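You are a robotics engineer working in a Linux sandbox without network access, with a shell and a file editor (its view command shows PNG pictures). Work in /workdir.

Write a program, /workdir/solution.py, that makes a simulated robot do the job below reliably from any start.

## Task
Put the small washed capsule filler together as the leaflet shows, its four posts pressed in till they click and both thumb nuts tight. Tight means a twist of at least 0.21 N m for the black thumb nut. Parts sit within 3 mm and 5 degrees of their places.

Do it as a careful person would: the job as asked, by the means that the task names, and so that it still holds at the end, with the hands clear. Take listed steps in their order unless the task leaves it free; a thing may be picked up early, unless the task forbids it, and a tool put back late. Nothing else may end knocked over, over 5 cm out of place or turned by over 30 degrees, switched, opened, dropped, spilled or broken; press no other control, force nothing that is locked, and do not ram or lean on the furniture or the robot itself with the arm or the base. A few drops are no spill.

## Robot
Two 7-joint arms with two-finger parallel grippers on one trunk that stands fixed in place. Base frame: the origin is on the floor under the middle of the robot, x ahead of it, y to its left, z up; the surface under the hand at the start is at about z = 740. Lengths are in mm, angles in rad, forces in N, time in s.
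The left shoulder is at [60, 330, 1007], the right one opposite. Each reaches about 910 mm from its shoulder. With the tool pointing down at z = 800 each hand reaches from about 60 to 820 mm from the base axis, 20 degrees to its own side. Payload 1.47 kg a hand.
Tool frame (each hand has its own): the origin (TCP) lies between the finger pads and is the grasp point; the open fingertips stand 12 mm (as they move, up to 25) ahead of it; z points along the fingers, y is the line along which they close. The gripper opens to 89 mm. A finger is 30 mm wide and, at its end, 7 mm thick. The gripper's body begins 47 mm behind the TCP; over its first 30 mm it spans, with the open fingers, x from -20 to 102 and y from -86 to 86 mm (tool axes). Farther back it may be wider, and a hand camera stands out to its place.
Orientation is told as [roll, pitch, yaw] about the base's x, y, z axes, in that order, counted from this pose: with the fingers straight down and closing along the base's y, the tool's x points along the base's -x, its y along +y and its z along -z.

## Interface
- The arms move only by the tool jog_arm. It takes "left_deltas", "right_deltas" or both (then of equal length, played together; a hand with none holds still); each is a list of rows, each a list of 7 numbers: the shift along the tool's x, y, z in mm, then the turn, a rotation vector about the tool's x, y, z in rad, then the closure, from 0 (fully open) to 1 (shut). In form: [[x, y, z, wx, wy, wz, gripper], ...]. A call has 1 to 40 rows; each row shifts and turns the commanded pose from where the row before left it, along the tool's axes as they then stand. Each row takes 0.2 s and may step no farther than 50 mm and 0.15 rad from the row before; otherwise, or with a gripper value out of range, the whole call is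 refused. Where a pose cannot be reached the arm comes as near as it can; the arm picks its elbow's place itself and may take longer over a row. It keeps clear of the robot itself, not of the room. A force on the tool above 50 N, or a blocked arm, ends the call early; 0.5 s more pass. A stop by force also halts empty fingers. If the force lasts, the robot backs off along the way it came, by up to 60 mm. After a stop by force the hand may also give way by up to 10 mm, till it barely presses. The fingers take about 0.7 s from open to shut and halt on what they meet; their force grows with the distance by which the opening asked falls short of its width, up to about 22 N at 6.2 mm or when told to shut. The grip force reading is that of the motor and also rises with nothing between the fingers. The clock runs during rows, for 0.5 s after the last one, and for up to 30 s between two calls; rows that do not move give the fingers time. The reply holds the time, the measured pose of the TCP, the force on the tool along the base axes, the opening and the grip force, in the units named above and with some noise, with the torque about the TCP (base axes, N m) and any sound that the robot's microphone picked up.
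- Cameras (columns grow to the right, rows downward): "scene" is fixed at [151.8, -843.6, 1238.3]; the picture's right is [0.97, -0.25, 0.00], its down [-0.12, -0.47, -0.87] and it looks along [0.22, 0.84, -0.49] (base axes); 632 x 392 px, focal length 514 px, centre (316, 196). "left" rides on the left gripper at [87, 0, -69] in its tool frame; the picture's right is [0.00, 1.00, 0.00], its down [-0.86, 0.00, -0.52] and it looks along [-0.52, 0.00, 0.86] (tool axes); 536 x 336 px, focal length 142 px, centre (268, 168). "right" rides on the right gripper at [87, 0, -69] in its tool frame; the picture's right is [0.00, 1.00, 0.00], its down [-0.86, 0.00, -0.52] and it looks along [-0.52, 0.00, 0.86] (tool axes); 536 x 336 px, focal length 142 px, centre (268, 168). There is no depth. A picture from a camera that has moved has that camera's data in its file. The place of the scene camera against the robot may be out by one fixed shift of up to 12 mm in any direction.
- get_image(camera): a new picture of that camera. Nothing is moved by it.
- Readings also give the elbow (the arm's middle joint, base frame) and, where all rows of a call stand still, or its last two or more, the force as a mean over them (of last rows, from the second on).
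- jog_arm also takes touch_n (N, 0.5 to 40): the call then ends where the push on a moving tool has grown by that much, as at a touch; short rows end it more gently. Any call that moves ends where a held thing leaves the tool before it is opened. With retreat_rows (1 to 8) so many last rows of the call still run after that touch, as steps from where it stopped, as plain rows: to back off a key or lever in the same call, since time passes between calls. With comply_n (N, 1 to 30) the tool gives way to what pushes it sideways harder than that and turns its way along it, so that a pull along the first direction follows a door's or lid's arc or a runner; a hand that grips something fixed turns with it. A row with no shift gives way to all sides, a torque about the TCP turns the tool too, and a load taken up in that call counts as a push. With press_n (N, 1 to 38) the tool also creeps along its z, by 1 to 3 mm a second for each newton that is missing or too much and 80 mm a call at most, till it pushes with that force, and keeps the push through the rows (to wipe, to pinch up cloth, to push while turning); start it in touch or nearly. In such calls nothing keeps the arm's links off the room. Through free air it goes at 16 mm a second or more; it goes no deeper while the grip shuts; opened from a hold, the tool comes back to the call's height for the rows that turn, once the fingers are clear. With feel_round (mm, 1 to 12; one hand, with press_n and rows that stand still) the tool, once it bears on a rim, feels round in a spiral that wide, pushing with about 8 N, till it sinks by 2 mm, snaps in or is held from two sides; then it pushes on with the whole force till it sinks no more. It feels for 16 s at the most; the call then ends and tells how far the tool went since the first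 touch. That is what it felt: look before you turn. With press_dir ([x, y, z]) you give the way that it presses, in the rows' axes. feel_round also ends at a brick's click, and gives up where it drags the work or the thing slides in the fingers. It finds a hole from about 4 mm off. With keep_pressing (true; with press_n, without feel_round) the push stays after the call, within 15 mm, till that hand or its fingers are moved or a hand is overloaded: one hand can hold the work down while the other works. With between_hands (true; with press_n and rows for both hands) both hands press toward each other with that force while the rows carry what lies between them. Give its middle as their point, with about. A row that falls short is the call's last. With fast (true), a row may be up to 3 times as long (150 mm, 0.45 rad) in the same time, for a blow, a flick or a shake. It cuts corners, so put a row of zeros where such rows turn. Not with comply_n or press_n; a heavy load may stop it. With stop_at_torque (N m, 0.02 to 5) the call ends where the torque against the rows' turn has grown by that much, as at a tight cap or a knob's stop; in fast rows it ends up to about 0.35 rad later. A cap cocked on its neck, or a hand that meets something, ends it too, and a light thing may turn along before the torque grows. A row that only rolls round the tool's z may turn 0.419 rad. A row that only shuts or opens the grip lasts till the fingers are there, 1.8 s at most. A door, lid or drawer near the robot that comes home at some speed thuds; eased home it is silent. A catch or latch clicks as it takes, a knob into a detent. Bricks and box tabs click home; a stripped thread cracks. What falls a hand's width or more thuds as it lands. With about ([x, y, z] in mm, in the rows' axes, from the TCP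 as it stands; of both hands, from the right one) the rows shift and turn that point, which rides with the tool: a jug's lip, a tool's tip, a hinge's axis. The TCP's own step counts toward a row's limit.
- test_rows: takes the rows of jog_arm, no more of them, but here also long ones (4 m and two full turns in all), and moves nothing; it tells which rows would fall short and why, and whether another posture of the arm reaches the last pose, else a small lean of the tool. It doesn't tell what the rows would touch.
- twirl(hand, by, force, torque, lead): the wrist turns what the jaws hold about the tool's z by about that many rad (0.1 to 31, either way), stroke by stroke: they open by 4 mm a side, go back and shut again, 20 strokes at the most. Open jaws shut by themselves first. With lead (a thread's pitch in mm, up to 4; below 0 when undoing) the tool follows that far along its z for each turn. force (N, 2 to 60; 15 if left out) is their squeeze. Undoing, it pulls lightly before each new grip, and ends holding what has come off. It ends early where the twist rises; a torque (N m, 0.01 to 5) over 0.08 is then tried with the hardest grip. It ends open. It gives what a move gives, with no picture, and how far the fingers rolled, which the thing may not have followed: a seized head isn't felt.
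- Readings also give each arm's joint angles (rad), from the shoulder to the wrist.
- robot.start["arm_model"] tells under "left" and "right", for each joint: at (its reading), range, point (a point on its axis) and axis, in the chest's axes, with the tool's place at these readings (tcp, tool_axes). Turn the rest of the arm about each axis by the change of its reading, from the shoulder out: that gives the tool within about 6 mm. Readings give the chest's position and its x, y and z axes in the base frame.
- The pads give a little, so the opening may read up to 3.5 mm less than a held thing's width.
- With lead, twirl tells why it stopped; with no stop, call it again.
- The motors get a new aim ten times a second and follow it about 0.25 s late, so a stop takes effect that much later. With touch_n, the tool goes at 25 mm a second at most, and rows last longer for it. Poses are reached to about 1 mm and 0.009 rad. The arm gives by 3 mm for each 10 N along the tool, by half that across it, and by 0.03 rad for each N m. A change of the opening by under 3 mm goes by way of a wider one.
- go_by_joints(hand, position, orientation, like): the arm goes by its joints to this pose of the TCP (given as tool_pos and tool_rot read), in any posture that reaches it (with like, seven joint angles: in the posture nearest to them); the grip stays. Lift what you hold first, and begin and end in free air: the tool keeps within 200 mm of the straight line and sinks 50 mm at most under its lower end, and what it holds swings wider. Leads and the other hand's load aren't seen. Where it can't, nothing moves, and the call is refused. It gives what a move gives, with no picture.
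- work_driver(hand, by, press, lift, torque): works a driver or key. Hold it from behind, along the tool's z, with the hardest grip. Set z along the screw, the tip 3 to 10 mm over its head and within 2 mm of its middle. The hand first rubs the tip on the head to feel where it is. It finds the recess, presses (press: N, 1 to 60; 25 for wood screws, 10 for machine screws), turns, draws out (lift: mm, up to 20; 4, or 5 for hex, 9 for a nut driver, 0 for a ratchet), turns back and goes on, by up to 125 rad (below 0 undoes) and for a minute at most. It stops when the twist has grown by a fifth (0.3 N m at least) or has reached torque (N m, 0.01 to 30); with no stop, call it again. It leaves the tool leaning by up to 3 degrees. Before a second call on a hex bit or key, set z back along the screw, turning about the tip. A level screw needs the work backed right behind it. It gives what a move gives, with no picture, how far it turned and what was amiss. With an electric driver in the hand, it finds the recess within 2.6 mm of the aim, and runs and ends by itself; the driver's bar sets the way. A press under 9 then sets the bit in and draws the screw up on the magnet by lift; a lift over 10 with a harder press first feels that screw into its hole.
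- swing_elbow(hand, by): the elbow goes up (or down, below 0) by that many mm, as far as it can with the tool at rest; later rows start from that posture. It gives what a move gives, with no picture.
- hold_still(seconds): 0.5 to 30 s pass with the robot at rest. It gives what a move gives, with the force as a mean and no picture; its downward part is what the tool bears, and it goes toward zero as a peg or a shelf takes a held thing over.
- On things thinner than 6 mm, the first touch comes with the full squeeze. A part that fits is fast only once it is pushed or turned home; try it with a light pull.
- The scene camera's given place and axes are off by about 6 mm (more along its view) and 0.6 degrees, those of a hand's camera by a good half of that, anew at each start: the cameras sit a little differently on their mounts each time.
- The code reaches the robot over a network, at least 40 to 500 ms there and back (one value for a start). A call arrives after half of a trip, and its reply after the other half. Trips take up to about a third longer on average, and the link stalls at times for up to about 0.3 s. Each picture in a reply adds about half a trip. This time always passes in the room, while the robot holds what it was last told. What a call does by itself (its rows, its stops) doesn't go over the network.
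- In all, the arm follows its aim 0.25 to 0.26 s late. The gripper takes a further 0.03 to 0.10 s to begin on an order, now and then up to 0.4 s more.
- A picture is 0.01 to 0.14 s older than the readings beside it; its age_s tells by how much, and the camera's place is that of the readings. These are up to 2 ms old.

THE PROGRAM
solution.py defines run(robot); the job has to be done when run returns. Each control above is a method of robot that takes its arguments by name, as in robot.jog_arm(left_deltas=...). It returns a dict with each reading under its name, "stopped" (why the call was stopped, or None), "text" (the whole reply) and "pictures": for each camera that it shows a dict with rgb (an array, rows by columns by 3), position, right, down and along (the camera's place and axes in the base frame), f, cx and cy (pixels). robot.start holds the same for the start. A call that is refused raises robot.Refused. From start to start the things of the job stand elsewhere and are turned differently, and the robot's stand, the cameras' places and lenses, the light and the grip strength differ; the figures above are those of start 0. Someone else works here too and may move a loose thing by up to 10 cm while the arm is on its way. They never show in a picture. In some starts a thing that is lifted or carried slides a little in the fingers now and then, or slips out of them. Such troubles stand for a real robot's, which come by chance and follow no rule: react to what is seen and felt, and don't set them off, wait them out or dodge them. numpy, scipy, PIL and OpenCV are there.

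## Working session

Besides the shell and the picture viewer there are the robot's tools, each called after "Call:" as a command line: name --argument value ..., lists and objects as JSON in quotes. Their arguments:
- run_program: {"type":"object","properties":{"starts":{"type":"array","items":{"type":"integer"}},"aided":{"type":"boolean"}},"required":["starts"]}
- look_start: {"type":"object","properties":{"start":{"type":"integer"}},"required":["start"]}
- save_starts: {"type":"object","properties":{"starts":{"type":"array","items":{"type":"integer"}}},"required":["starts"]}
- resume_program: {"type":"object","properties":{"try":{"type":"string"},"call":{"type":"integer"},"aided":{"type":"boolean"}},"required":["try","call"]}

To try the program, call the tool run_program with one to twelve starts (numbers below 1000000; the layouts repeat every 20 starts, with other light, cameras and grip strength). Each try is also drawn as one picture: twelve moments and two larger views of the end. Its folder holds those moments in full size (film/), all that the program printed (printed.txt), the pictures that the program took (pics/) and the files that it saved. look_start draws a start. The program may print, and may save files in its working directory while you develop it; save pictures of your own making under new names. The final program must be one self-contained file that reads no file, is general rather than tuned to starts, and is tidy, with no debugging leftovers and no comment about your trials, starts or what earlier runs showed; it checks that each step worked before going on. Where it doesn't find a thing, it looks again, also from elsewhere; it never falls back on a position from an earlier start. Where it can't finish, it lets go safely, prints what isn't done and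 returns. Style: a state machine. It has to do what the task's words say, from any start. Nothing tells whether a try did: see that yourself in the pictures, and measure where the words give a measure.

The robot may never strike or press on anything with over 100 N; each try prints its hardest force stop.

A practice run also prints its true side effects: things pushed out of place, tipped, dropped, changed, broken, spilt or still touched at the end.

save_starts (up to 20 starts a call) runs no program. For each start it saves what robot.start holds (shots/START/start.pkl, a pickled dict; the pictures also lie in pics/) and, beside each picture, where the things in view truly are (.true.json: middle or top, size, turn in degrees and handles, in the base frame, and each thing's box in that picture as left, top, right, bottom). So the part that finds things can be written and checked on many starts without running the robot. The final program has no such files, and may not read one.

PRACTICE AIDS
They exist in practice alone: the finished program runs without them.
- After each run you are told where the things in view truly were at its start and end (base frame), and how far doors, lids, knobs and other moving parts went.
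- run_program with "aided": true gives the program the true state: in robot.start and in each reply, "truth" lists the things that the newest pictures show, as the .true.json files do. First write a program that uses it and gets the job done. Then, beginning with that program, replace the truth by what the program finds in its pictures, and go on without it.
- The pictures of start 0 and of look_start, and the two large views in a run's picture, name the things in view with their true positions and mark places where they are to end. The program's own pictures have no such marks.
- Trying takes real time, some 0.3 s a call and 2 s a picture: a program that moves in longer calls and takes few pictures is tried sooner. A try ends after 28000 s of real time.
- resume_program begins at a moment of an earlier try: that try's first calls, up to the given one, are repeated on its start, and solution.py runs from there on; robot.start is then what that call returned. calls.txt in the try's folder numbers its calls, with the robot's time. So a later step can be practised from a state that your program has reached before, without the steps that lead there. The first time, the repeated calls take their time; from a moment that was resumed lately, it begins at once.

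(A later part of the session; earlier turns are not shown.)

Call:
run_program --starts '[161,163,167,170,173,178]' --aided true

```text
start 161: the program ran to its end; ended at 1095 s after 688 calls; force stops 0; side effects: none; picture: runs/040_start161/film.png
truly, at the start (base frame, mm): coil spring middle [199.0, -177.0, 750.0], turned -77.0 degrees; coil spring middle [383.0, -323.0, 750.0], turned -165.0 degrees; coil spring middle [600.0, -201.0, 750.0], turned 17.0 degrees; coil spring middle [505.0, -266.0, 750.0], turned -138.0 degrees; ejector plate middle [480.0, 285.0, 772.0], turned -90.0 degrees; long hole plate middle [285.0, 60.0, 770.0], turned -90.0 degrees; small middle plate middle [275.0, 285.0, 768.0], turned -90.0 degrees; small capping plate middle [377.0, 285.0, 769.0], turned -90.0 degrees; small guard frame middle [270.0, -165.0, 770.0], turned -90.0 degrees; steel washer middle [447.0, -105.0, 761.0], turned -90.0 degrees; steel washer middle [447.0, -145.0, 761.0], turned -90.0 degrees; small blue tamper middle [510.0, -165.0, 770.0], turned -90.0 degrees; white scraper card middle [525.0, 60.0, 779.0], turned -90.0 degrees; guide post middle [345.0, -105.0, 795.0], turned -90.0 degrees; guide post middle [345.0, -145.0, 795.0], turned -90.0 degrees; guide post middle [345.0, -185.0, 795.0], turned -90.0 degrees
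truly, at the end (base frame, mm): coil spring middle [470.0, 131.0, 785.0], turned 44.0 degrees; ejector plate middle [452.0, 60.0, 778.0], turned -90.0 degrees; long hole plate middle [452.0, 61.0, 801.0], turned -91.0 degrees; small middle plate middle [275.0, 285.0, 768.0], turned -90.0 degrees; small capping plate middle [377.0, 285.0, 769.0], turned -90.0 degrees; small guard frame middle [270.0, -165.0, 770.0], turned -90.0 degrees; small blue tamper middle [510.0, -165.0, 770.0], turned -90.0 degrees; white scraper card middle [525.0, 60.0, 779.0], turned -90.0 degrees; guide post middle [471.0, 130.0, 802.0], turned -74.0 degrees; guide post middle [435.0, 130.0, 802.0], turned -60.0 degrees; guide post middle [470.0, -10.0, 802.0], turned -75.0 degrees; guide post middle [434.0, -10.0, 802.0], turned -60.0 degrees; black thumb nut middle [280.0, -288.0, 748.0], turned -174.0 degrees; black thumb nut middle [336.0, -303.0, 748.0], turned -39.0 degrees; divider middle [565.0, -550.0, 774.0], turned 0.0 degrees; slotted block middle [565.0, -550.0, 750.0], turned 0.0 degrees
12 placed, 1095s; carry: the spring left the fingers; carry: the long plate left the fingers; approach: the long plate cannot be taken as it lies; L3>0; L12>1; not done: thumb nut, thumb nut, middle plate, capping plate, guard frame, scraper card, tamper, tightening

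start 163: the program ran to its end; ended at 958 s after 632 calls; force stops 0; side effects: none; picture: runs/040_start163/film.png
truly, at the start (base frame, mm): coil spring middle [559.0, -339.0, 750.0], turned 25.0 degrees; coil spring middle [641.0, -109.0, 762.0], turned -37.0 degrees; coil spring middle [295.0, -34.0, 750.0], turned -1.0 degrees; coil spring middle [456.0, -338.0, 750.0], turned -166.0 degrees; ejector plate middle [580.0, 235.0, 772.0], turned -90.0 degrees; long hole plate middle [385.0, 10.0, 770.0], turned -90.0 degrees; small middle plate middle [375.0, 235.0, 768.0], turned -90.0 degrees; small capping plate middle [477.0, 235.0, 769.0], turned -90.0 degrees; small guard frame middle [370.0, -215.0, 770.0], turned -90.0 degrees; steel washer middle [547.0, -155.0, 761.0], turned -90.0 degrees; steel washer middle [547.0, -195.0, 761.0], turned -90.0 degrees; small blue tamper middle [610.0, -215.0, 770.0], turned -90.0 degrees; white scraper card middle [625.0, 10.0, 779.0], turned -90.0 degrees; guide post middle [445.0, -155.0, 795.0], turned -90.0 degrees; guide post middle [445.0, -195.0, 795.0], turned -90.0 degrees; guide post middle [445.0, -235.0, 795.0], turned -90.0 degrees
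truly, at the end (base frame, mm): coil spring middle [533.0, 81.0, 785.0], turned -30.0 degrees; coil spring middle [533.0, -58.0, 785.0], turned 164.0 degrees; ejector plate middle [551.0, 12.0, 778.0], turned -90.0 degrees; long hole plate middle [551.0, 11.0, 801.0], turned -90.0 degrees; small middle plate middle [375.0, 235.0, 768.0], turned -90.0 degrees; small capping plate middle [477.0, 235.0, 769.0], turned -90.0 degrees; small guard frame middle [370.0, -215.0, 770.0], turned -90.0 degrees; small blue tamper middle [610.0, -215.0, 770.0], turned -90.0 degrees; white scraper card middle [625.0, 10.0, 779.0], turned -90.0 degrees; guide post middle [569.0, 81.0, 802.0], turned -76.0 degrees; guide post middle [533.0, 81.0, 802.0], turned -90.0 degrees; guide post middle [569.0, -59.0, 802.0], turned -76.0 degrees; guide post middle [533.0, -59.0, 802.0], turned -75.0 degrees; black thumb nut middle [632.0, 92.0, 760.0], turned 144.0 degrees; black thumb nut middle [403.0, -329.0, 748.0], turned -161.0 degrees; green t-shirt middle [471.0, 750.0, 770.0], its own corners (two of the hem, then the upper outer ends) [[370.0, 766.0, 746.0], [514.0, 832.0, 753.0], [512.0, 805.0, 745.0], [391.0, 709.0, 745.0]], the middle of its top edge [505.0, 731.0, 754.0], 22% lying open
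12 placed, 958s; carry: the long plate left the fingers; approach: the long plate cannot be taken as it lies; L4>0; L9>0; not done: thumb nut, thumb nut, middle plate, capping plate, guard frame, scraper card, tamper, tightening

start 167: the program ran to its end; ended at 1313 s after 650 calls; force stops 0; side effects: none; picture: runs/040_start167/film.png
truly, at the start (base frame, mm): coil spring middle [358.0, -11.0, 762.0], turned -20.0 degrees; coil spring middle [191.0, 2.0, 750.0], turned -13.0 degrees; coil spring middle [462.0, -269.0, 750.0], turned 10.0 degrees; coil spring middle [339.0, 67.0, 762.0], turned -166.0 degrees; ejector plate middle [480.0, 285.0, 772.0], turned -90.0 degrees; long hole plate middle [285.0, 60.0, 770.0], turned -90.0 degrees; small middle plate middle [275.0, 285.0, 768.0], turned -90.0 degrees; small capping plate middle [377.0, 285.0, 769.0], turned -90.0 degrees; small guard frame middle [270.0, -165.0, 770.0], turned -90.0 degrees; steel washer middle [447.0, -105.0, 761.0], turned -90.0 degrees; steel washer middle [447.0, -145.0, 761.0], turned -90.0 degrees; small blue tamper middle [563.0, -257.0, 760.0], turned 71.0 degrees; white scraper card middle [525.0, 60.0, 779.0], turned -90.0 degrees; guide post middle [345.0, -105.0, 795.0], turned -90.0 degrees; guide post middle [345.0, -145.0, 795.0], turned -90.0 degrees; guide post middle [345.0, -185.0, 795.0], turned -90.0 degrees
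truly, at the end (base frame, mm): coil spring middle [339.0, -78.0, 762.0], turned -22.0 degrees; coil spring middle [427.0, 130.0, 785.0], turned -44.0 degrees; coil spring middle [463.0, -9.0, 785.0], turned 40.0 degrees; coil spring middle [463.0, 130.0, 785.0], turned -120.0 degrees; ejector plate middle [445.0, 60.0, 778.0], turned -90.0 degrees; long hole plate middle [285.0, 60.0, 770.0], turned -90.0 degrees; small middle plate middle [275.0, 285.0, 768.0], turned -90.0 degrees; small capping plate middle [377.0, 285.0, 769.0], turned -90.0 degrees; small guard frame middle [270.0, -165.0, 770.0], turned -90.0 degrees; steel washer middle [447.0, -145.0, 761.0], turned -90.0 degrees; small blue tamper middle [563.0, -257.0, 760.0], turned 71.0 degrees; white scraper card middle [525.0, 60.0, 779.0], turned -90.0 degrees; guide post middle [463.0, 130.0, 802.0], turned -75.0 degrees; guide post middle [427.0, 130.0, 802.0], turned -60.0 degrees; guide post middle [463.0, -10.0, 802.0], turned -75.0 degrees; guide post middle [427.0, -10.0, 802.0], turned -60.0 degrees
8 placed, 1313s; h: the spring cannot be taken as it lies; approach: the spring cannot be taken as it lies; approach: the spring is no longer where it was; approach: the spring cannot be taken as it lies; not done: spring, long plate, washer, washer, thumb nut, thumb nut, middle plate, capping plate, guard frame, scraper card, tamper, tightening

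start 170: the program ran to its end; ended at 972 s after 616 calls; force stops 0; side effects: none; picture: runs/040_start170/film.png
truly, at the start (base frame, mm): coil spring middle [495.0, -272.0, 762.0], turned -73.0 degrees; coil spring middle [590.0, -353.0, 762.0], turned 162.0 degrees; coil spring middle [295.0, -285.0, 750.0], turned 152.0 degrees; coil spring middle [326.0, -116.0, 762.0], turned 89.0 degrees; ejector plate middle [657.0, 240.0, 759.0], turned 167.0 degrees; long hole plate middle [385.0, -40.0, 770.0], turned -90.0 degrees; small middle plate middle [375.0, 185.0, 768.0], turned -90.0 degrees; small capping plate middle [477.0, 185.0, 769.0], turned -90.0 degrees; small guard frame middle [370.0, -265.0, 770.0], turned -90.0 degrees; steel washer middle [547.0, -205.0, 761.0], turned -90.0 degrees; steel washer middle [547.0, -245.0, 761.0], turned -90.0 degrees; small blue tamper middle [610.0, -265.0, 770.0], turned -90.0 degrees; white scraper card middle [625.0, -40.0, 779.0], turned -90.0 degrees; guide post middle [445.0, -205.0, 795.0], turned -90.0 degrees; guide post middle [445.0, -245.0, 795.0], turned -90.0 degrees; guide post middle [445.0, -285.0, 795.0], turned -90.0 degrees
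truly, at the end (base frame, mm): coil spring middle [563.0, -109.0, 785.0], turned -58.0 degrees; coil spring middle [527.0, 31.0, 785.0], turned 122.0 degrees; coil spring middle [528.0, -110.0, 785.0], turned 72.0 degrees; ejector plate middle [545.0, -39.0, 778.0], turned 90.0 degrees; long hole plate middle [545.0, -40.0, 801.0], turned -90.0 degrees; small middle plate middle [375.0, 185.0, 768.0], turned -90.0 degrees; small capping plate middle [477.0, 185.0, 769.0], turned -90.0 degrees; small guard frame middle [370.0, -265.0, 770.0], turned -90.0 degrees; steel washer middle [545.0, -151.0, 808.0], turned -89.0 degrees; steel washer middle [545.0, 72.0, 808.0], turned -42.0 degrees; small blue tamper middle [610.0, -265.0, 770.0], turned -90.0 degrees; white scraper card middle [625.0, -40.0, 779.0], turned -90.0 degrees; guide post middle [563.0, -110.0, 802.0], turned -91.0 degrees; guide post middle [527.0, -110.0, 802.0], turned -75.0 degrees; guide post middle [563.0, 30.0, 802.0], turned -60.0 degrees; guide post middle [527.0, 30.0, 802.0], turned -60.0 degrees
12 placed, 972s; carry: the ejector plate left the fingers; check: the long plate does not show in its place; check: the long plate does not show in its place; L4>0; L10>0; not done: thumb nut, thumb nut, middle plate, capping plate, guard frame, scraper card, tamper, tightening

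start 173: the program ran to its end; ended at 788 s after 532 calls; force stops 0; side effects: none; picture: runs/040_start173/film.png
truly, at the start (base frame, mm): coil spring middle [556.0, -287.0, 750.0], turned 95.0 degrees; coil spring middle [560.0, -38.0, 750.0], turned 145.0 degrees; coil spring middle [436.0, -230.0, 762.0], turned 134.0 degrees; coil spring middle [526.0, -63.0, 762.0], turned 159.0 degrees; ejector plate middle [480.0, 235.0, 772.0], turned -90.0 degrees; long hole plate middle [285.0, 10.0, 770.0], turned -90.0 degrees; small middle plate middle [275.0, 235.0, 768.0], turned -90.0 degrees; small capping plate middle [377.0, 235.0, 769.0], turned -90.0 degrees; small guard frame middle [270.0, -215.0, 770.0], turned -90.0 degrees; steel washer middle [447.0, -155.0, 761.0], turned -90.0 degrees; steel washer middle [447.0, -195.0, 761.0], turned -90.0 degrees; small blue tamper middle [510.0, -215.0, 770.0], turned -90.0 degrees; white scraper card middle [525.0, 10.0, 779.0], turned -90.0 degrees; guide post middle [345.0, -155.0, 795.0], turned -90.0 degrees; guide post middle [345.0, -195.0, 795.0], turned -90.0 degrees; guide post middle [345.0, -235.0, 795.0], turned -90.0 degrees
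truly, at the end (base frame, mm): coil spring middle [427.0, -61.0, 785.0], turned 96.0 degrees; coil spring middle [462.0, 80.0, 785.0], turned 145.0 degrees; coil spring middle [427.0, 81.0, 785.0], turned 153.0 degrees; ejector plate middle [445.0, 10.0, 778.0], turned -90.0 degrees; long hole plate middle [444.0, 10.0, 801.0], turned -90.0 degrees; small middle plate middle [275.0, 235.0, 768.0], turned -90.0 degrees; small capping plate middle [377.0, 235.0, 769.0], turned -90.0 degrees; small guard frame middle [270.0, -215.0, 770.0], turned -90.0 degrees; small blue tamper middle [510.0, -215.0, 770.0], turned -90.0 degrees; white scraper card middle [525.0, 10.0, 779.0], turned -90.0 degrees; guide post middle [462.0, 80.0, 802.0], turned -70.0 degrees; guide post middle [426.0, 80.0, 802.0], turned -89.0 degrees; guide post middle [462.0, -60.0, 802.0], turned -75.0 degrees; guide post middle [426.0, -60.0, 802.0], turned -75.0 degrees; black thumb nut middle [451.0, -360.0, 748.0], turned -157.0 degrees; black thumb nut middle [207.0, -269.0, 748.0], turned 82.0 degrees
12 placed, 788s; L0>0; L2>0; not done: thumb nut, thumb nut, middle plate, capping plate, guard frame, scraper card, tamper, tightening

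start 178: the program ran to its end; ended at 731 s after 531 calls; force stops 0; side effects: none; picture: runs/040_start178/film.png
truly, at the start (base frame, mm): coil spring middle [457.0, -396.0, 750.0], turned 128.0 degrees; coil spring middle [495.0, 5.0, 762.0], turned -72.0 degrees; coil spring middle [501.0, -154.0, 762.0], turned -50.0 degrees; coil spring middle [548.0, -380.0, 750.0], turned 119.0 degrees; ejector plate middle [630.0, 185.0, 772.0], turned -90.0 degrees; long hole plate middle [435.0, -40.0, 770.0], turned -90.0 degrees; small middle plate middle [425.0, 185.0, 768.0], turned -90.0 degrees; small capping plate middle [527.0, 185.0, 769.0], turned -90.0 degrees; small guard frame middle [420.0, -265.0, 770.0], turned -90.0 degrees; steel washer middle [597.0, -245.0, 761.0], turned -90.0 degrees; small blue tamper middle [661.0, -238.0, 770.0], turned -86.0 degrees; white scraper card middle [675.0, -40.0, 779.0], turned -90.0 degrees; guide post middle [495.0, -205.0, 795.0], turned -90.0 degrees; guide post middle [495.0, -245.0, 795.0], turned -90.0 degrees; guide post middle [495.0, -285.0, 795.0], turned -90.0 degrees; guide post middle [495.0, -325.0, 795.0], turned -90.0 degrees
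truly, at the end (base frame, mm): coil spring middle [577.0, 31.0, 785.0], turned -175.0 degrees; coil spring middle [577.0, -110.0, 785.0], turned -90.0 degrees; ejector plate middle [594.0, -40.0, 778.0], turned -90.0 degrees; long hole plate middle [594.0, -40.0, 801.0], turned -90.0 degrees; small middle plate middle [425.0, 185.0, 768.0], turned -90.0 degrees; small capping plate middle [527.0, 185.0, 769.0], turned -90.0 degrees; small guard frame middle [420.0, -265.0, 770.0], turned -90.0 degrees; steel washer middle [595.0, -152.0, 808.0], turned -83.0 degrees; small blue tamper middle [661.0, -238.0, 770.0], turned -86.0 degrees; white scraper card middle [675.0, -40.0, 779.0], turned -90.0 degrees; guide post middle [613.0, -110.0, 802.0], turned -75.0 degrees; guide post middle [577.0, -110.0, 802.0], turned -75.0 degrees; guide post middle [613.0, 30.0, 802.0], turned -60.0 degrees; guide post middle [577.0, 30.0, 802.0], turned -59.0 degrees; black thumb nut middle [505.0, -108.0, 760.0], turned -97.0 degrees; black thumb nut middle [667.0, -393.0, 748.0], turned -119.0 degrees
12 placed, 731s; check: the spring does not show in its place; L5>0; L5>1; not done: thumb nut, thumb nut, middle plate, capping plate, guard frame, scraper card, tamper, tightening
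```

```bash
cd /workdir; cat L S; grep -n -A22 "MAKE_ROOM" runs/040_start161/log.txt | cut -c1-200 | head -40
```

```text
#!/bin/sh
# L run [from] [to] [pattern to drop]
awk -v a="${2:-0}" -v b="${3:-99999}" '{n=substr($1,2)+0; if ($1 !~ /^\[/ || (n>=a && n<=b)) print}' /workdir/runs/$1/log.txt | grep -v "${4:-zzzz}" | sed 's/  */ /g; s/\[ /[/g; s/ \]/]/g; s/stopped in row/row/; s/the force on the tool changed by as much as was asked.*/TOUCH/; s/ true tilt/ tt/g; s/ cpu[0-9]*//' | cut -c1-200
#!/bin/sh
# S run from to : compact story
./L $1 ${2:-0} ${3:-99999} ' jog \| test \| go_ \| twi ' | sed 's/^\[\([0-9]*\) [0-9]*s\]/\1/; s/ wind \[[^]]*\]//; s/ goal \[.*//; s/ | before.*//; s/\(\.[0-9]\)[0-9]\([] ]\)/\1\2/g' | grep -v "CHOOSE\|RECOVER \|MISHAP\|CARRY\|base \[\|APPROACH\|PICK\|SEARCH\|SEAT\|CHECK\|stock\|PUSH_HOME${4:+\\|$4}" | awk '/ cand /{if($1==p&&++n>=1)next; if($1!=p)n=0; p=$1} {print}' | cut -c1-${W:-125}
499:[506 794s] MAKE_ROOM long plate  cpu315 
500-[507 832s]     jog r 34  [379.4  58.8 823.1] [0.01 0.   1.58] F [ 0.1 -0.5  0.4] M 0.01 w 0.3 
501-[508 833s]     jog r 1  [377.7  58.8 826.9] [-0.    0.01  1.57] F [ 0.4 -0.1  0.5] M 0.01 w 0.3 
502-[509 834s]     jog r 1  [379.3  59.  826.9] [-0.   -0.    1.58] F [ 0.3 -0.4 -0.1] M -0.01 w 0.3 
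503-[510 836s]     jog r 11 {'touch_n': 4} [379.8  58.9 796. ] [-0.   -0.    1.57] F [-0.3 -0.7 -0.2] M -0.01 w 0.3 
504-[511 837s]     jog r 1  [379.8  58.8 795.9] [-0.   -0.    1.57] F [ 0.7 -1.   0. ] M 0.01 w 0.3 
505-[512 838s]     jog r 1  [378.4  59.  797.1] [-0.   -0.    1.57] F [ 0.4 -0.2 -0.7] M -0.01 w 0.3 
506-[513 839s]     jog r 1  [379.2  57.9 795.7] [-0.   -0.    1.57] F [-1.5  0.4  0.9] M -0.03 w 0.3 
507-[514 840s]     jog r 1  [379.4  58.9 797.1] [-0.   -0.    1.57] F [ 0.3  0.4 -0.2] M -0.04 w 0.3 
508-[515 841s]     jog r 7 {'touch_n': 15} [387.4  59.1 796.4] [0.   0.   1.58] F [ 0.2 -0.4  0.5] M 0.0 w 0.3 {'stopped': 'stopped in row 6 (right hand): the force on the tool changed by as much as w
509-[516 842s]     jog r 1  [383.3  58.8 797.6] [0.   0.   1.58] F [0.2 0.  1. ] M 0.02 w 0.3 
510-[517 843s]     jog r 3  [383.5  59.4 815.1] [0.   0.   1.58] F [0.1 0.1 0.4] M -0.01 w 0.3 
511-[518 844s]     jog r 1  [383.1  58.2 815.2] [0.   0.   1.58] F [ 0.5  0.  -1.1] M 0.02 w 0.3 
512-[520 846s]     jog r 6  [427.8 141.9 888.1] [0.   0.   1.83] F [ 0.2  0.7 -0.6] M -0.04 w 0.3 
513-[523 848s]     jog r 2  [428.2  84.4 896.6] [0.   0.   1.83] F [ 0.2 -0.1 -0.4] M 0.03 w 0.3 
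514-[526 850s]     jog r 3  [408.2 193.  897.9] [-0.01  0.    2.09] F [-0.1  0.6  0.5] M 0.02 w 0.3 
515-[527 850s]   base [449.23  59.8  752.  ] 0.17 moved 1.9 m1.16
516-[527 850s] CHOOSE long plate  cpu317 rss220/313
517-[527 850s] APPROACH long plate  cpu317 
518-[527 850s]   plan NONE
519-[529 876s]     jog r 4  [305.4 113.2 869.1] [0.   0.   2.09] F [-0.2  0.6 -0.6] M -0.01 w 88.8 
520-[532 878s]     jog r 2  [345.3 166.9 866.5] [-0.   -0.01  2.1 ] F [-1.   0.  -0.4] M 0.01 w 88.8 
521-[535 880s]     jog r 3  [263.8 128.6 868.4] [0.   0.01 1.83] F [ 0.3  0.4 -0.1] M 0.0 w 88.8 
--
526:[540 881s] MAKE_ROOM long plate  cpu370 
527-[541 912s]     jog r 2  [383.2  59.5 826.5] [0.   0.   1.57] F [ 0.4 -0.3 -0.8] M 0.02 w 0.0 
528-[542 913s]     jog r 1  [381.9  59.9 826.7] [-0.    0.    1.57] F [-0.2 -0.7 -0.8] M 0.03 w 0.0 
529-[543 916s]     jog r 11 {'touch_n': 4} [382.5  60.  797.7] [-0.    0.    1.57] F [-0.7  0.4  0.9] M -0.01 w 0.0 
530-[544 917s]     jog r 1  [382.3  59.9 796.9] [0.   0.   1.57] F [-0.2  0.1 -0.4] M -0.02 w 0.0 
531-[545 918s]     jog r 7 {'touch_n': 15} [389.9  61.2 796.4] [0.   0.   1.57] F [-1.1  0.1  0.7] M 0.02 w 0.0 {'stopped': 'stopped in row 6 (right hand): the force on the tool changed by as much as 
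532-[546 919s]     jog r 1  [386.5  60.7 796.4] [0.01 0.   1.57] F [0.1 0.2 0.4] M -0.01 w 0.0 
533-[547 920s]     jog r 3  [386.5  60.6 815.4] [0.01 0.   1.57] F [ 0.4 -0.8 -0.7] M 0.0 w 0.0 
534-[548 921s]     jog r 1  [386.6  60.7 815.2] [0.01 0.   1.57] F [ 0.3 -0.5  0.6] M 0.02 w 0.0 
535-[550 923s]     jog r 6  [429.6 142.5 887.8] [-0.    0.    1.83] F [-0.6  0.   0. ] M 0.01 w 0.0 
536-[553 925s]     jog r 2  [431.1  83.4 897.9] [-0.01 -0.    1.83] F [0.7 0.  0. ] M 0.0 w 0.0 
537-[556 927s]     jog r 3  [410.1 195.3 898.7] [ 0.01 -0.    2.09] F [0.  0.2 0.1] M 0.01 w 0.0 
538-[557 927s]   base [452.37  60.12 752.  ] -0.37 moved 2.5 m1.16
539-[557 927s] CHOOSE long plate  cpu372 rss220/313
540-[557 927s] APPROACH long plate  cpu372 
541-[558 927s]   plan right direct hold 10 open 61.6 66 wind [2.43 2.36] goal [452.37  60.12 794.7 ]
```

```bash
cd /workdir && grep -v "^\[[0-9]* [0-9]*s\]     " runs/040_start167/log.txt | awk '/spring/{f=1} f' | cut -c1-190 | grep -v "CHOOSE\|RECOVER\|  base " | tail -120
```

```text
[359 592s] SEAT spring  cpu162 
[370 615s] CHECK spring  cpu162 
[375 619s]   seen True spring m0.69 [464.74 -12.55 791.86] yaw-0.1 tilt1.1 err[ 1.74 -3.55  6.86] true tilt 0 off [ 1.92 -3.29  7.16]
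[375 619s] MISHAP the spring does not show in its place
[375 619s] >> check: the spring does not show in its place
[375 619s] APPROACH spring  cpu163 
[376 619s]   plan right direct hold 0 open 23.0 20.0 wind [4.6 4.6] goal [462.82  -9.26 774.7 ]
[391 641s]   cand spring m0.29 [468.69  -8.2  852.88] yaw99.7 tilt90.1 
[391 641s]   confirm True spring m1.13 [463.38  -8.91 784.7 ] yaw-0.9 tilt0.0 err[ 0.38  0.09 -0.3 ] true tilt 0
[391 641s] >> spring in place
[391 641s] SEARCH spring stage0 cpu176 
[438 708s]   cand spring m0.89 [612.79  78.9  782.48] yaw12.5 tilt90.0 
[438 708s]   cand spring m0.86 [615.59   0.4  782.  ] yaw4.3 tilt90.0 
[438 708s]   cand spring m0.82 [339.1  -78.35 762.31] yaw-10.0 tilt0.1 err[ 0.1  -0.35  0.31] true tilt 0
[438 708s]   cand spring m0.69 [ 529.94 -250.14  761.84] yaw5.2 tilt0.1 
[445 737s]   cand spring m0.17 [596.19  97.24 749.71] yaw-2.5 tilt0.1 
[445 737s]   confirm True spring m0.84 [616.09  76.87 780.21] yaw-1.9 tilt90.2 
[445 737s] APPROACH spring  cpu194 
[445 737s]   plan NONE
[457 768s]   cand spring m0.14 [598.02  52.68 750.05] yaw0.0 tilt0.0 
[457 768s]   confirm True spring m1.00 [615.68  76.31 777.33] yaw-2.8 tilt90.1 
[457 768s]   plan NONE
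[457 768s] MISHAP the spring cannot be taken as it lies
[457 768s] >> approach: the spring cannot be taken as it lies
[457 768s] APPROACH spring  cpu223 
[457 768s]   plan NONE
[469 809s]   cand spring m0.33 [598.09  54.1  748.85] yaw-21.3 tilt0.0 
[469 809s]   confirm True spring m0.93 [616.27  76.1  777.38] yaw-1.0 tilt90.0 
[469 809s]   plan NONE
[469 809s] MISHAP the spring cannot be taken as it lies
[469 809s] >> approach: the spring cannot be taken as it lies
[469 809s] APPROACH spring  cpu256 
[469 809s]   plan NONE
[481 848s]   cand spring m0.13 [597.4   52.51 749.89] yaw0.0 tilt0.0 
[481 848s]   confirm True spring m0.92 [615.58  77.32 777.09] yaw2.4 tilt89.9 
[481 848s]   plan NONE
[481 848s] MISHAP the spring cannot be taken as it lies
[481 848s] >> approach: the spring cannot be taken as it lies
[481 848s] APPROACH spring  cpu286 
[481 848s]   plan NONE
[494 892s]   cand spring m0.00 [623.08  78.82 750.  ] yaw0.0 tilt0.0 
[494 892s]   confirm True spring m0.95 [616.8   77.22 778.72] yaw2.7 tilt90.0 
[494 892s]   plan NONE
[494 892s] MISHAP the spring cannot be taken as it lies
[494 892s] >> approach: the spring cannot be taken as it lies
[496 915s] APPROACH spring  cpu317 
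[496 915s]   plan NONE
[508 939s]   cand spring m0.00 [634.3   90.72 750.  ] yaw0.0 tilt0.0 
[508 939s]   confirm True spring m0.95 [616.61  76.61 779.7 ] yaw3.5 tilt90.0 
[508 939s]   plan NONE
[508 939s] MISHAP the spring cannot be taken as it lies
[508 939s] >> approach: the spring cannot be taken as it lies
[508 939s] APPROACH spring  cpu347 
[508 939s]   plan NONE
[520 980s]   cand spring m0.11 [597.82  56.12 749.79] yaw-0.0 tilt0.0 
[520 980s]   confirm True spring m0.97 [615.13  76.63 777.63] yaw2.5 tilt89.9 
[520 980s]   plan NONE
[520 980s] MISHAP the spring cannot be taken as it lies
[520 980s] >> approach: the spring cannot be taken as it lies
[522 1002s] APPROACH spring  cpu379 
[522 1002s]   plan NONE
[534 1023s]   cand spring m0.30 [595.74  94.51 748.26] yaw4.5 tilt0.1 
[534 1023s]   confirm True spring m0.87 [616.04  76.27 775.29] yaw2.3 tilt89.8 
[534 1023s]   plan NONE
[534 1023s] MISHAP the spring cannot be taken as it lies
[534 1023s] >> approach: the spring cannot be taken as it lies
[534 1023s] APPROACH spring  cpu411 
[534 1023s]   plan NONE
[546 1063s]   cand spring m0.15 [597.82  51.54 749.8 ] yaw-0.0 tilt0.0 
[546 1063s]   confirm True spring m0.98 [615.8   75.66 774.92] yaw-3.0 tilt89.8 
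[546 1063s]   plan NONE
[546 1063s] MISHAP the spring cannot be taken as it lies
[546 1063s] >> approach: the spring cannot be taken as it lies
[546 1063s] APPROACH spring  cpu440 
[546 1063s]   plan NONE
[558 1098s]   cand spring m0.22 [595.3   61.16 747.5 ] yaw90.0 tilt90.0 
[558 1098s]   confirm True spring m1.04 [615.98  76.47 775.78] yaw-0.5 tilt89.8 
[558 1098s]   plan NONE
[558 1098s] MISHAP the spring cannot be taken as it lies
[558 1098s] >> approach: the spring cannot be taken as it lies
[558 1098s] APPROACH spring  cpu464 
[558 1098s]   plan NONE
[579 1146s]   cand spring m0.05 [597.48  61.97 747.5 ] yaw135.0 tilt90.0 
[579 1146s]   confirm True spring m0.90 [615.66  76.47 772.26] yaw-0.2 tilt89.7 
[579 1146s]   plan NONE
[579 1146s] MISHAP the spring cannot be taken as it lies
[579 1146s] >> approach: the spring cannot be taken as it lies
[579 1146s] APPROACH spring  cpu495 
[579 1146s]   plan NONE
[591 1188s]   cand spring m0.02 [597.16  61.97 747.5 ] yaw135.0 tilt90.0 
[591 1188s]   confirm False spring m0.90 [615.66  76.47 772.26] yaw-0.2 tilt89.7 
[591 1188s] MISHAP the spring is no longer where it was
[591 1188s] >> approach: the spring is no longer where it was
[593 1195s] SEARCH spring stage0 cpu509 
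[598 1204s]   truth ((339.0, -78.0, 762.0), -22.0, 0) ((427.0, 130.0, 785.0), -44.0, 0) ((463.0, -9.0, 785.0), 40.0, 0) ((463.0, 130.0, 785.0), -120.0, 0)
[598 1204s]   cand spring m0.49 [630.67 224.4  812.57] yaw122.2 tilt90.0 
[598 1204s]   cand spring m0.35 [611.43  64.06 778.05] yaw89.8 tilt90.0 
[598 1204s]   cand spring m0.32 [480.3   90.79 779.76] yaw33.1 tilt0.0 
[598 1204s]   cand spring m0.23 [629.45  63.91 814.95] yaw-0.0 tilt0.0 
[604 1213s]   cand spring m0.00 [622.17 205.9  750.  ] yaw0.0 tilt0.0 
[604 1213s]   confirm False spring m0.49 [630.67 224.4  812.57] yaw122.2 tilt90.0 
[604 1213s] SEARCH spring stage1 cpu514 
[622 1235s]   cand spring m0.66 [614.63  76.95 781.49] yaw1.2 tilt89.8 
[622 1235s]   cand spring m0.57 [613.38   0.95 778.19] yaw1.4 tilt0.2 
[622 1235s]   cand spring m0.53 [607.37 151.42 778.35] yaw100.0 tilt90.2 
[622 1235s]   cand spring m0.47 [625.61 219.44 813.46] yaw87.3 tilt90.0 
[628 1248s]   cand spring m0.30 [596.76  62.29 747.27] yaw89.7 tilt90.0 
[628 1248s]   confirm False spring m0.66 [614.63  76.95 781.49] yaw1.2 tilt89.8 
[636 1260s]   cand spring m0.20 [596.87  18.58 746.75] yaw38.1 tilt90.0 
[636 1260s]   confirm True spring m0.78 [613.31  -1.13 775.95] yaw8.4 tilt5.3 
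[636 1260s] APPROACH spring  cpu528 
[636 1260s]   plan NONE
[649 1290s]   cand spring m0.36 [596.22  17.3  747.02] yaw91.1 tilt90.1 
[649 1290s]   confirm True spring m0.76 [612.62   0.76 777.15] yaw24.0 tilt5.5 
[649 1290s]   plan NONE
[649 1290s] MISHAP the spring cannot be taken as it lies
[649 1290s] >> approach: the spring cannot be taken as it lies
[649 1290s] GIVE_UP spring  cpu560 
[649 1290s] WITHDRAW spring  cpu560 
[650 1313s] >> not done: spring, long plate, washer, washer, thumb nut, thumb nut, middle plate, capping plate, guard frame, scraper card, tamper, tightening
```

```bash
cd /workdir && ./S 040_start167 0 395 | grep -i "spring\|stock" | cut -c1-140 | head -50; grep -A14 "MAKE_ROOM" runs/040_start163/log.txt | grep "touch_n': 15\|MAKE" | cut -c1-220; grep "base \[" runs/040_start163/log.txt | tail -12 | cut -c1-100; ./S 040_start170 0 | grep "long plate" | cut -c1-150
```

```text
82 cand spring m1.3 [339.8 66.6 761.3] yaw11.3 tilt0.4 err[0.8 -0.3 -0.6] tt 0
82 confirm True spring m1.3 [339.8 66.7 762.0] yaw17.4 tilt0.2 err[0.8 -0.3 0.0] tt 0
89 confirm False spring m0.8 [358.7 -9.9 762.5] yaw11.1 tilt0.6 
96 cand spring m0.8 [462.3 -266.2 747.8] yaw117.5 tilt90.0 err[0.3 2.7 -2.1] tt 0
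96 confirm True spring m1.2 [463.1 -269.5 747.3] yaw8.3 tilt0.2 err[1.1 -0.5 -2.6] tt 0
102 cand spring m0.4 [395.7 -183.4 760.4] yaw-8.0 tilt0.1 
102 confirm False spring m0.7 [395.4 -186.0 761.5] yaw9.4 tilt0.0 
108 cand spring m0.4 [396.1 -143.4 760.9] yaw0.5 tilt0.1 
108 confirm False spring m0.6 [397.2 -144. 759.2] yaw96.5 tilt89.9 
114 cand spring m0.3 [398.8 -107.2 762.2] yaw0.5 tilt0.0 
114 confirm False spring m0.4 [396.7 -103.5 758.3] yaw82.4 tilt90.0 
255 cand spring m1.2 [338.7 67.4 761.3] yaw7.7 tilt0.2 err[-0.2 0.4 -0.6] tt 0
255 confirm True spring m1.2 [338.7 67.3 762.0] yaw2.6 tilt0.1 err[-0.2 0.3 0.0] tt 0
263 load shift [0. 0. 0.] [0. 0. 0.] spring m0.8 [464.7 130.4 891.7] yaw-134.6 tilt1.3 err[0.7 0.4 7.7] tt 1
280 seen True spring m0.7 [463.1 129.8 784.9] yaw0.1 tilt0.2 err[0.1 -0.1 -0.0] tt 0 off [0.0 -0.5 0.2]
280 >> spring in place
295 cand spring m1.0 [190.9 2.0 749.6] yaw-5.8 tilt0.1 err[-0.0 0.0 -0.3] tt 0
295 confirm True spring m1.0 [190.9 2.0 750.0] yaw-9.9 tilt0.1 err[-0.0 0.0 0.0] tt 0
303 load shift [0. 0. 0.] [0. 0. 0.] spring m0.9 [427.9 129.2 884.4] yaw134.7 tilt2.7 err[-0.0 0.2 1.4] tt 0
316 seen True spring m0.6 [429.8 128.4 783.3] yaw0.3 tilt0.6 err[2.8 -1.5 -1.6] tt 0 off [2.5 -1.6 -1.3]
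316 >> check: the spring does not show in its place
331 cand spring m0.4 [438.6 99.8 781.7] yaw-0.2 tilt89.9 
331 confirm True spring m1.0 [427.3 130.1 784.7] yaw2.1 tilt0.1 err[0.3 0.1 -0.2] tt 0
331 >> spring in place
347 cand spring m1.1 [461.7 -268.9 750.4] yaw15.3 tilt0.1 err[-0.2 0.0 0.4] tt 0
347 confirm True spring m1.1 [461.8 -268.9 750.4] yaw2.7 tilt0.1 err[-0.1 0.0 0.4] tt 0
359 load shift [0. 0. 0.] [0. 0. 0.] spring m0.6 [462.6 -9.7 881.2] yaw120.7 tilt0.9 err[-0.3 -0.7 -0.7] tt 0
375 seen True spring m0.6 [464.7 -12.5 791.8] yaw-0.1 tilt1.1 err[1.7 -3.5 6.8] tt 0 off [1.9 -3.2 7.1]
375 >> check: the spring does not show in its place
391 cand spring m0.2 [468.6 -8.2 852.8] yaw99.7 tilt90.1 
391 confirm True spring m1.1 [463.3 -8.9 784.7] yaw-0.9 tilt0.0 err[0.3 0.0 -0.3] tt 0
391 >> spring in place
[449 650s] MAKE_ROOM long plate  cpu269 
[455 695s]     jog r 7 {'touch_n': 15} [486.3   9.4 796.4] [0.01 0.   1.57] F [0.9 0.7 0.7] M 0.0 w 0.0 {'stopped': 'stopped in row 5 (right hand): the force on the tool changed by as much as was asked; the '}
[474 736s] MAKE_ROOM long plate  cpu324 
[479 773s]     jog r 7 {'touch_n': 15} [489.8  10.5 796.8] [0.01 0.   1.57] F [-0.2 -0.1  0.6] M -0.03 w 0.2 {'stopped': 'stopped in row 6 (right hand): the force on the tool changed by as much as was asked; the '}
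[436 613s]   base [545.13  10.07 752.  ] 0.14 moved 0.5 m1.14
[448 650s]   base [545.23  10.1  752.  ] 0.09 moved 0.1 m1.12
[461 699s]   base [546.64  10.21 752.  ] -0.11 moved 0.4 m1.09
[473 736s]   base [547.09  10.4  752.  ] -0.0 moved 0.5 m1.15
[491 783s]   base [551.01  10.97 752.  ] -0.14 moved 1.3 m1.15
[506 792s]   base [551.04  10.68 752.  ] -0.02 moved 0.3 m1.08
[516 816s]   base [551.27  11.09 752.  ] -0.08 moved 0.5 m0.88
[529 834s]   base [551.24  10.6  752.  ] 0.04 moved 0.5 m1.56
[564 879s]   base [551.05  10.45 752.  ] -0.13 moved 0.2 m1.52
[581 896s]   base [550.91  10.44 752.  ] -0.16 moved 0.1 m1.49
[617 937s]   base [551.55  11.3  752.  ] -0.15 moved 1.1 m0.75
[631 950s]   base [551.34  10.94 752.  ] -0.04 moved 0.4 m1.30
423 confirm True long plate m1.6 [385.2 -40.1 770.] yaw-0.1 tilt0.0 err[0.2 -0.1 0.] tt 0
430 load shift [-0.1 0.1 -0.1] [0.2 -0.3 0.2] long plate m1.6 [439.3 -38.7 879.7] yaw-0.2 tilt0.2 err[0.3 0.2 -0.2] tt 0
444 seen True long plate m1.1 [544.3 -39.8 806.3] yaw0.1 tilt3.7 err[-0.6 0.1 0.3] tt 4 off [-0.6 -0.1 5.6]
444 >> check: the long plate does not show in its place
459 confirm True long plate m1.5 [544.0 -39.9 806.4] yaw0.1 tilt3.2 err[-0.9 0.0 0.4] tt 4
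467 load shift [0.0 0.1 0.2] [-0.0 -0.6 0.2] long plate m1.6 [438.2 -38.2 879.9] yaw-0.2 tilt0.9 err[0.2 0.7 0.9] tt 1
481 seen True long plate m1.1 [544.8 -39.8 806.3] yaw0.4 tilt3.7 err[-0.1 0.1 0.3] tt 4 off [-0.2 0.3 5.6]
481 >> check: the long plate does not show in its place
496 confirm True long plate m1.5 [544.6 -39.8 806.5] yaw0.4 tilt3.2 err[-0.3 0.1 0.5] tt 4
503 load shift [0.0 0.0 0.5] [-0.4 -0.5 0.3] long plate m1.5 [438.6 -38.9 878.8] yaw-0.5 tilt0.8 err[-0.3 0.0 0.8] tt 1
519 seen True long plate m1.1 [544.7 -40.3 801.4] yaw0.4 tilt0.3 err[-0.2 -0.3 0.4] tt 0 off [-0. -0.0 0.7]
519 >> long plate in place
```

```bash
cd /workdir && cat src/e_search.py; cat rec.py
```

```text
# ---------------------------------------------------------------- searching the table

class PlanView:
    """Several views laid over one another on a level plane, where only what lies in that plane stays sharp."""

    def __init__(self, views, centre, half, cell, z, colour):
        axes = [middle + np.arange(-reach, reach, cell) for middle, reach in zip(centre, half)]
        self.points = np.stack(np.meshgrid(*axes, [z], indexing="ij"), -1)[:, :, 0]
        self.cell = cell
        total, weights = 0.0, 1e-12
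        for view in views:
            pixels = view.project(self.points)
            weight = sampled(view.unblocked(), pixels) * (view.eye[2] - z) / norm(self.points - view.eye) ** 4
            edges = edge_field(sampled(view.image, pixels), 0.7) * sampled(view.news(2), pixels)[..., None]
            layers = np.dstack([edges, sampled(view.likeness(colour), pixels)])
            total, weights = total + layers * weight[..., None], weights + weight
        self.layers = (total / weights[..., None]).astype(np.float32)

    def match(self, points, ways, bulk, halo):
        """For each cell, the agreement of these edges, this material and its surround when laid around it."""
        reach = int(np.abs(np.vstack([points, bulk, halo])[:, :2]).max() / self.cell) + 2
        pattern = np.zeros((2 * reach + 1, 2 * reach + 1, 3), np.float32)
        for where, layers, values in ((points, slice(0, 2), doubled(ways[:, :2] * (1, -1)) / len(points)),
                                      (bulk, slice(2, 3), 1 / len(bulk)), (halo, slice(2, 3), -1 / len(halo))):
            rows, columns = (np.round(where[:, :2] / self.cell).astype(int) + reach).T
            np.add.at(pattern[..., layers], (rows, columns), values)
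        return sum(cv2.filter2D(self.layers[..., k], -1, pattern[..., k], borderType=cv2.BORDER_CONSTANT)
                   for k in range(3))


def at_rest(shape, rest):
    """The shape in this attitude, its middle over the origin and its lowest point at height zero."""
    middle = placed(rest, shape.middle)
    return shift(-middle[0], -middle[1], -placed(rest, shape.skin)[:, 2].min()) @ rest


def seen_from_above(shape, pose):
    """The height of most edges that show from above; and those edges, the material and its surround."""
    eye = np.array([0, 0, 1e4])
    points, ways = shape.contour(placed(inv(pose), eye))
    halo = placed(pose, shape.surround(placed(inv(pose), eye)))
    points, ways = placed(pose, points), turned(pose, ways)
    seen = ~Solids(shape.at(pose)).hide(eye, points) & (np.abs(ways[:, 2]) < 0.5)
    level = np.median(points[seen, 2])
    seen &= np.abs(points[:, 2] - level) < max(5, 0.7 * level * (tilt(pose) > 1))
    return level, (points[seen], unit(ways[seen] * (1, 1, 0)), placed(pose, shape.bulk), halo)


def likely_poses(shape, rest, views, centre, half, floors, cell=2.0):
    """The poses in this attitude, on floors of these heights, at which the views look like the shape; best first."""
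    pose = at_rest(shape, rest)
    level, pattern = seen_from_above(shape, pose)
    yaws = np.linspace(0, 2 * PI, 2 * int(np.clip(shape.size / cell, 8, 48)), endpoint=False)
    if shape.turns > 2 and abs(rest[2, 2]) > 0.99:
        yaws = yaws[:1]
    elif shape.reversible or (shape.turns == 2 and tilt(rest) == 0):
        yaws = yaws[:len(yaws) // 2]
    found = []
    for floor in floors:
        plan = PlanView(views, centre, half, cell, floor + level, shape.colour)
        merit, best = -np.inf, 0.0
        for yaw in yaws:
            match = plan.match(*(turned(about_z(yaw), some) for some in pattern))
            merit, best = np.maximum(match, merit), np.where(match > merit, yaw, best)
        peaks = (merit == ndimage.maximum_filter(merit, int(14 / cell))) & (merit > 0.15)
        found += zip(merit[peaks], plan.points[peaks] - level * UP, best[peaks])
    return (frame(at, yaw * UP) @ pose for _, at, yaw in sorted(found, key=lambda entry: -entry[0]))


# offline access to recorded runs
import pickle, glob, re, sys, numpy as np, cv2, core
from core import *
from off import draw
from viz import grid
np.set_printoptions(suppress=True,linewidth=200,precision=2)
SH={s.name:s for s in vars(core).values() if isinstance(s,Shape)}
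core.Arm.clicked=False; core.Job.doubted=None; core.Job.found=None; core.Job.searches=0; core.Arm.twisted=False
def oldview(path):
    d=pickle.load(open(path,'rb')); v=View(dict(rgb=np.zeros((336,536,3)),f=d['focal'],cx=0,cy=0),d['pose'],[(Prism(*p),q) for p,q in d['blinds']])
    v.image,v.centre,v.path=cv2.imdecode(d['image'],-1).astype(np.float32)/16,d['centre'],path; v.rgb=np.clip(v.image,0,255).astype(np.uint8); return v
class U(pickle.Unpickler):
    def persistent_load(s,i): return SH[i[1]] if i[0]=='shape' else getattr(core,i[1]) if i[0]=='class' else oldview(i[1]) if i[0]=='view' else None
class Run:
    def __init__(s,name):
        s.dir=glob.glob(f'/workdir/runs/{name}')[0]; s.calls=[]; f=open(s.dir+'/rec.pkl','rb')
        while True:
            try: s.calls.append(pickle.load(f))
            except Exception: break
        s.log=open(s.dir+'/log.txt').read().splitlines()
        m=re.match(r'\[(\d+)',s.log[0]); s.first=int(m.group(1))
        s.jobs=sorted(int(re.findall(r'job_(\d+)',p)[0]) for p in glob.glob(s.dir+'/job_*.pkl'))
    def call(s,n): return s.calls[n-s.first]
    def job(s,n):
        k=max([j for j in s.jobs if j<=n] or [s.jobs[0]]); return U(open(f'{s.dir}/job_{k}.pkl','rb')).load()[0]
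    def view(s,n,job=None):
        name,k,r=s.call(n); job=job or s.job(n); c=k['camera']; p=dict(r['pictures'][c]); p['rgb']=cv2.imdecode(p['rgb'],1)
        if c=='scene': return View(p,camera_pose(p))
        arm=job.arms[HANDS.index(c)]; m=n
        while not (c+'_tool_pos' in s.call(m)[2]): m-=1
        arm.note(s.call(m)[2]); v=arm.view(p); v.tool=arm.pose; v.width=arm.width; v.rgb=p['rgb']; t=r.get('truth'); v.truth=t['things'] if isinstance(t,dict) else t
        return v
    def images(s): return [i+s.first for i,c in enumerate(s.calls) if c[0]=='get_image']
    def lines(s,pat): return [(int(re.match(r'\[(\d+)',l).group(1)),l) for l in s.log if re.search(pat,l) and l.startswith('[')]
def crop(v,p,r=28,s=6,gamma=1):
    u=np.clip(v.project(np.array(p,float)).round().astype(int),0,np.array(v.rgb.shape[1::-1])); im=cv2.copyMakeBorder(v.rgb,r,r,r,r,cv2.BORDER_CONSTANT)
    return 255*(cv2.resize(im[u[1]:u[1]+2*r,u[0]:u[0]+2*r],None,fx=s,fy=s,interpolation=cv2.INTER_CUBIC)/255)**gamma
```

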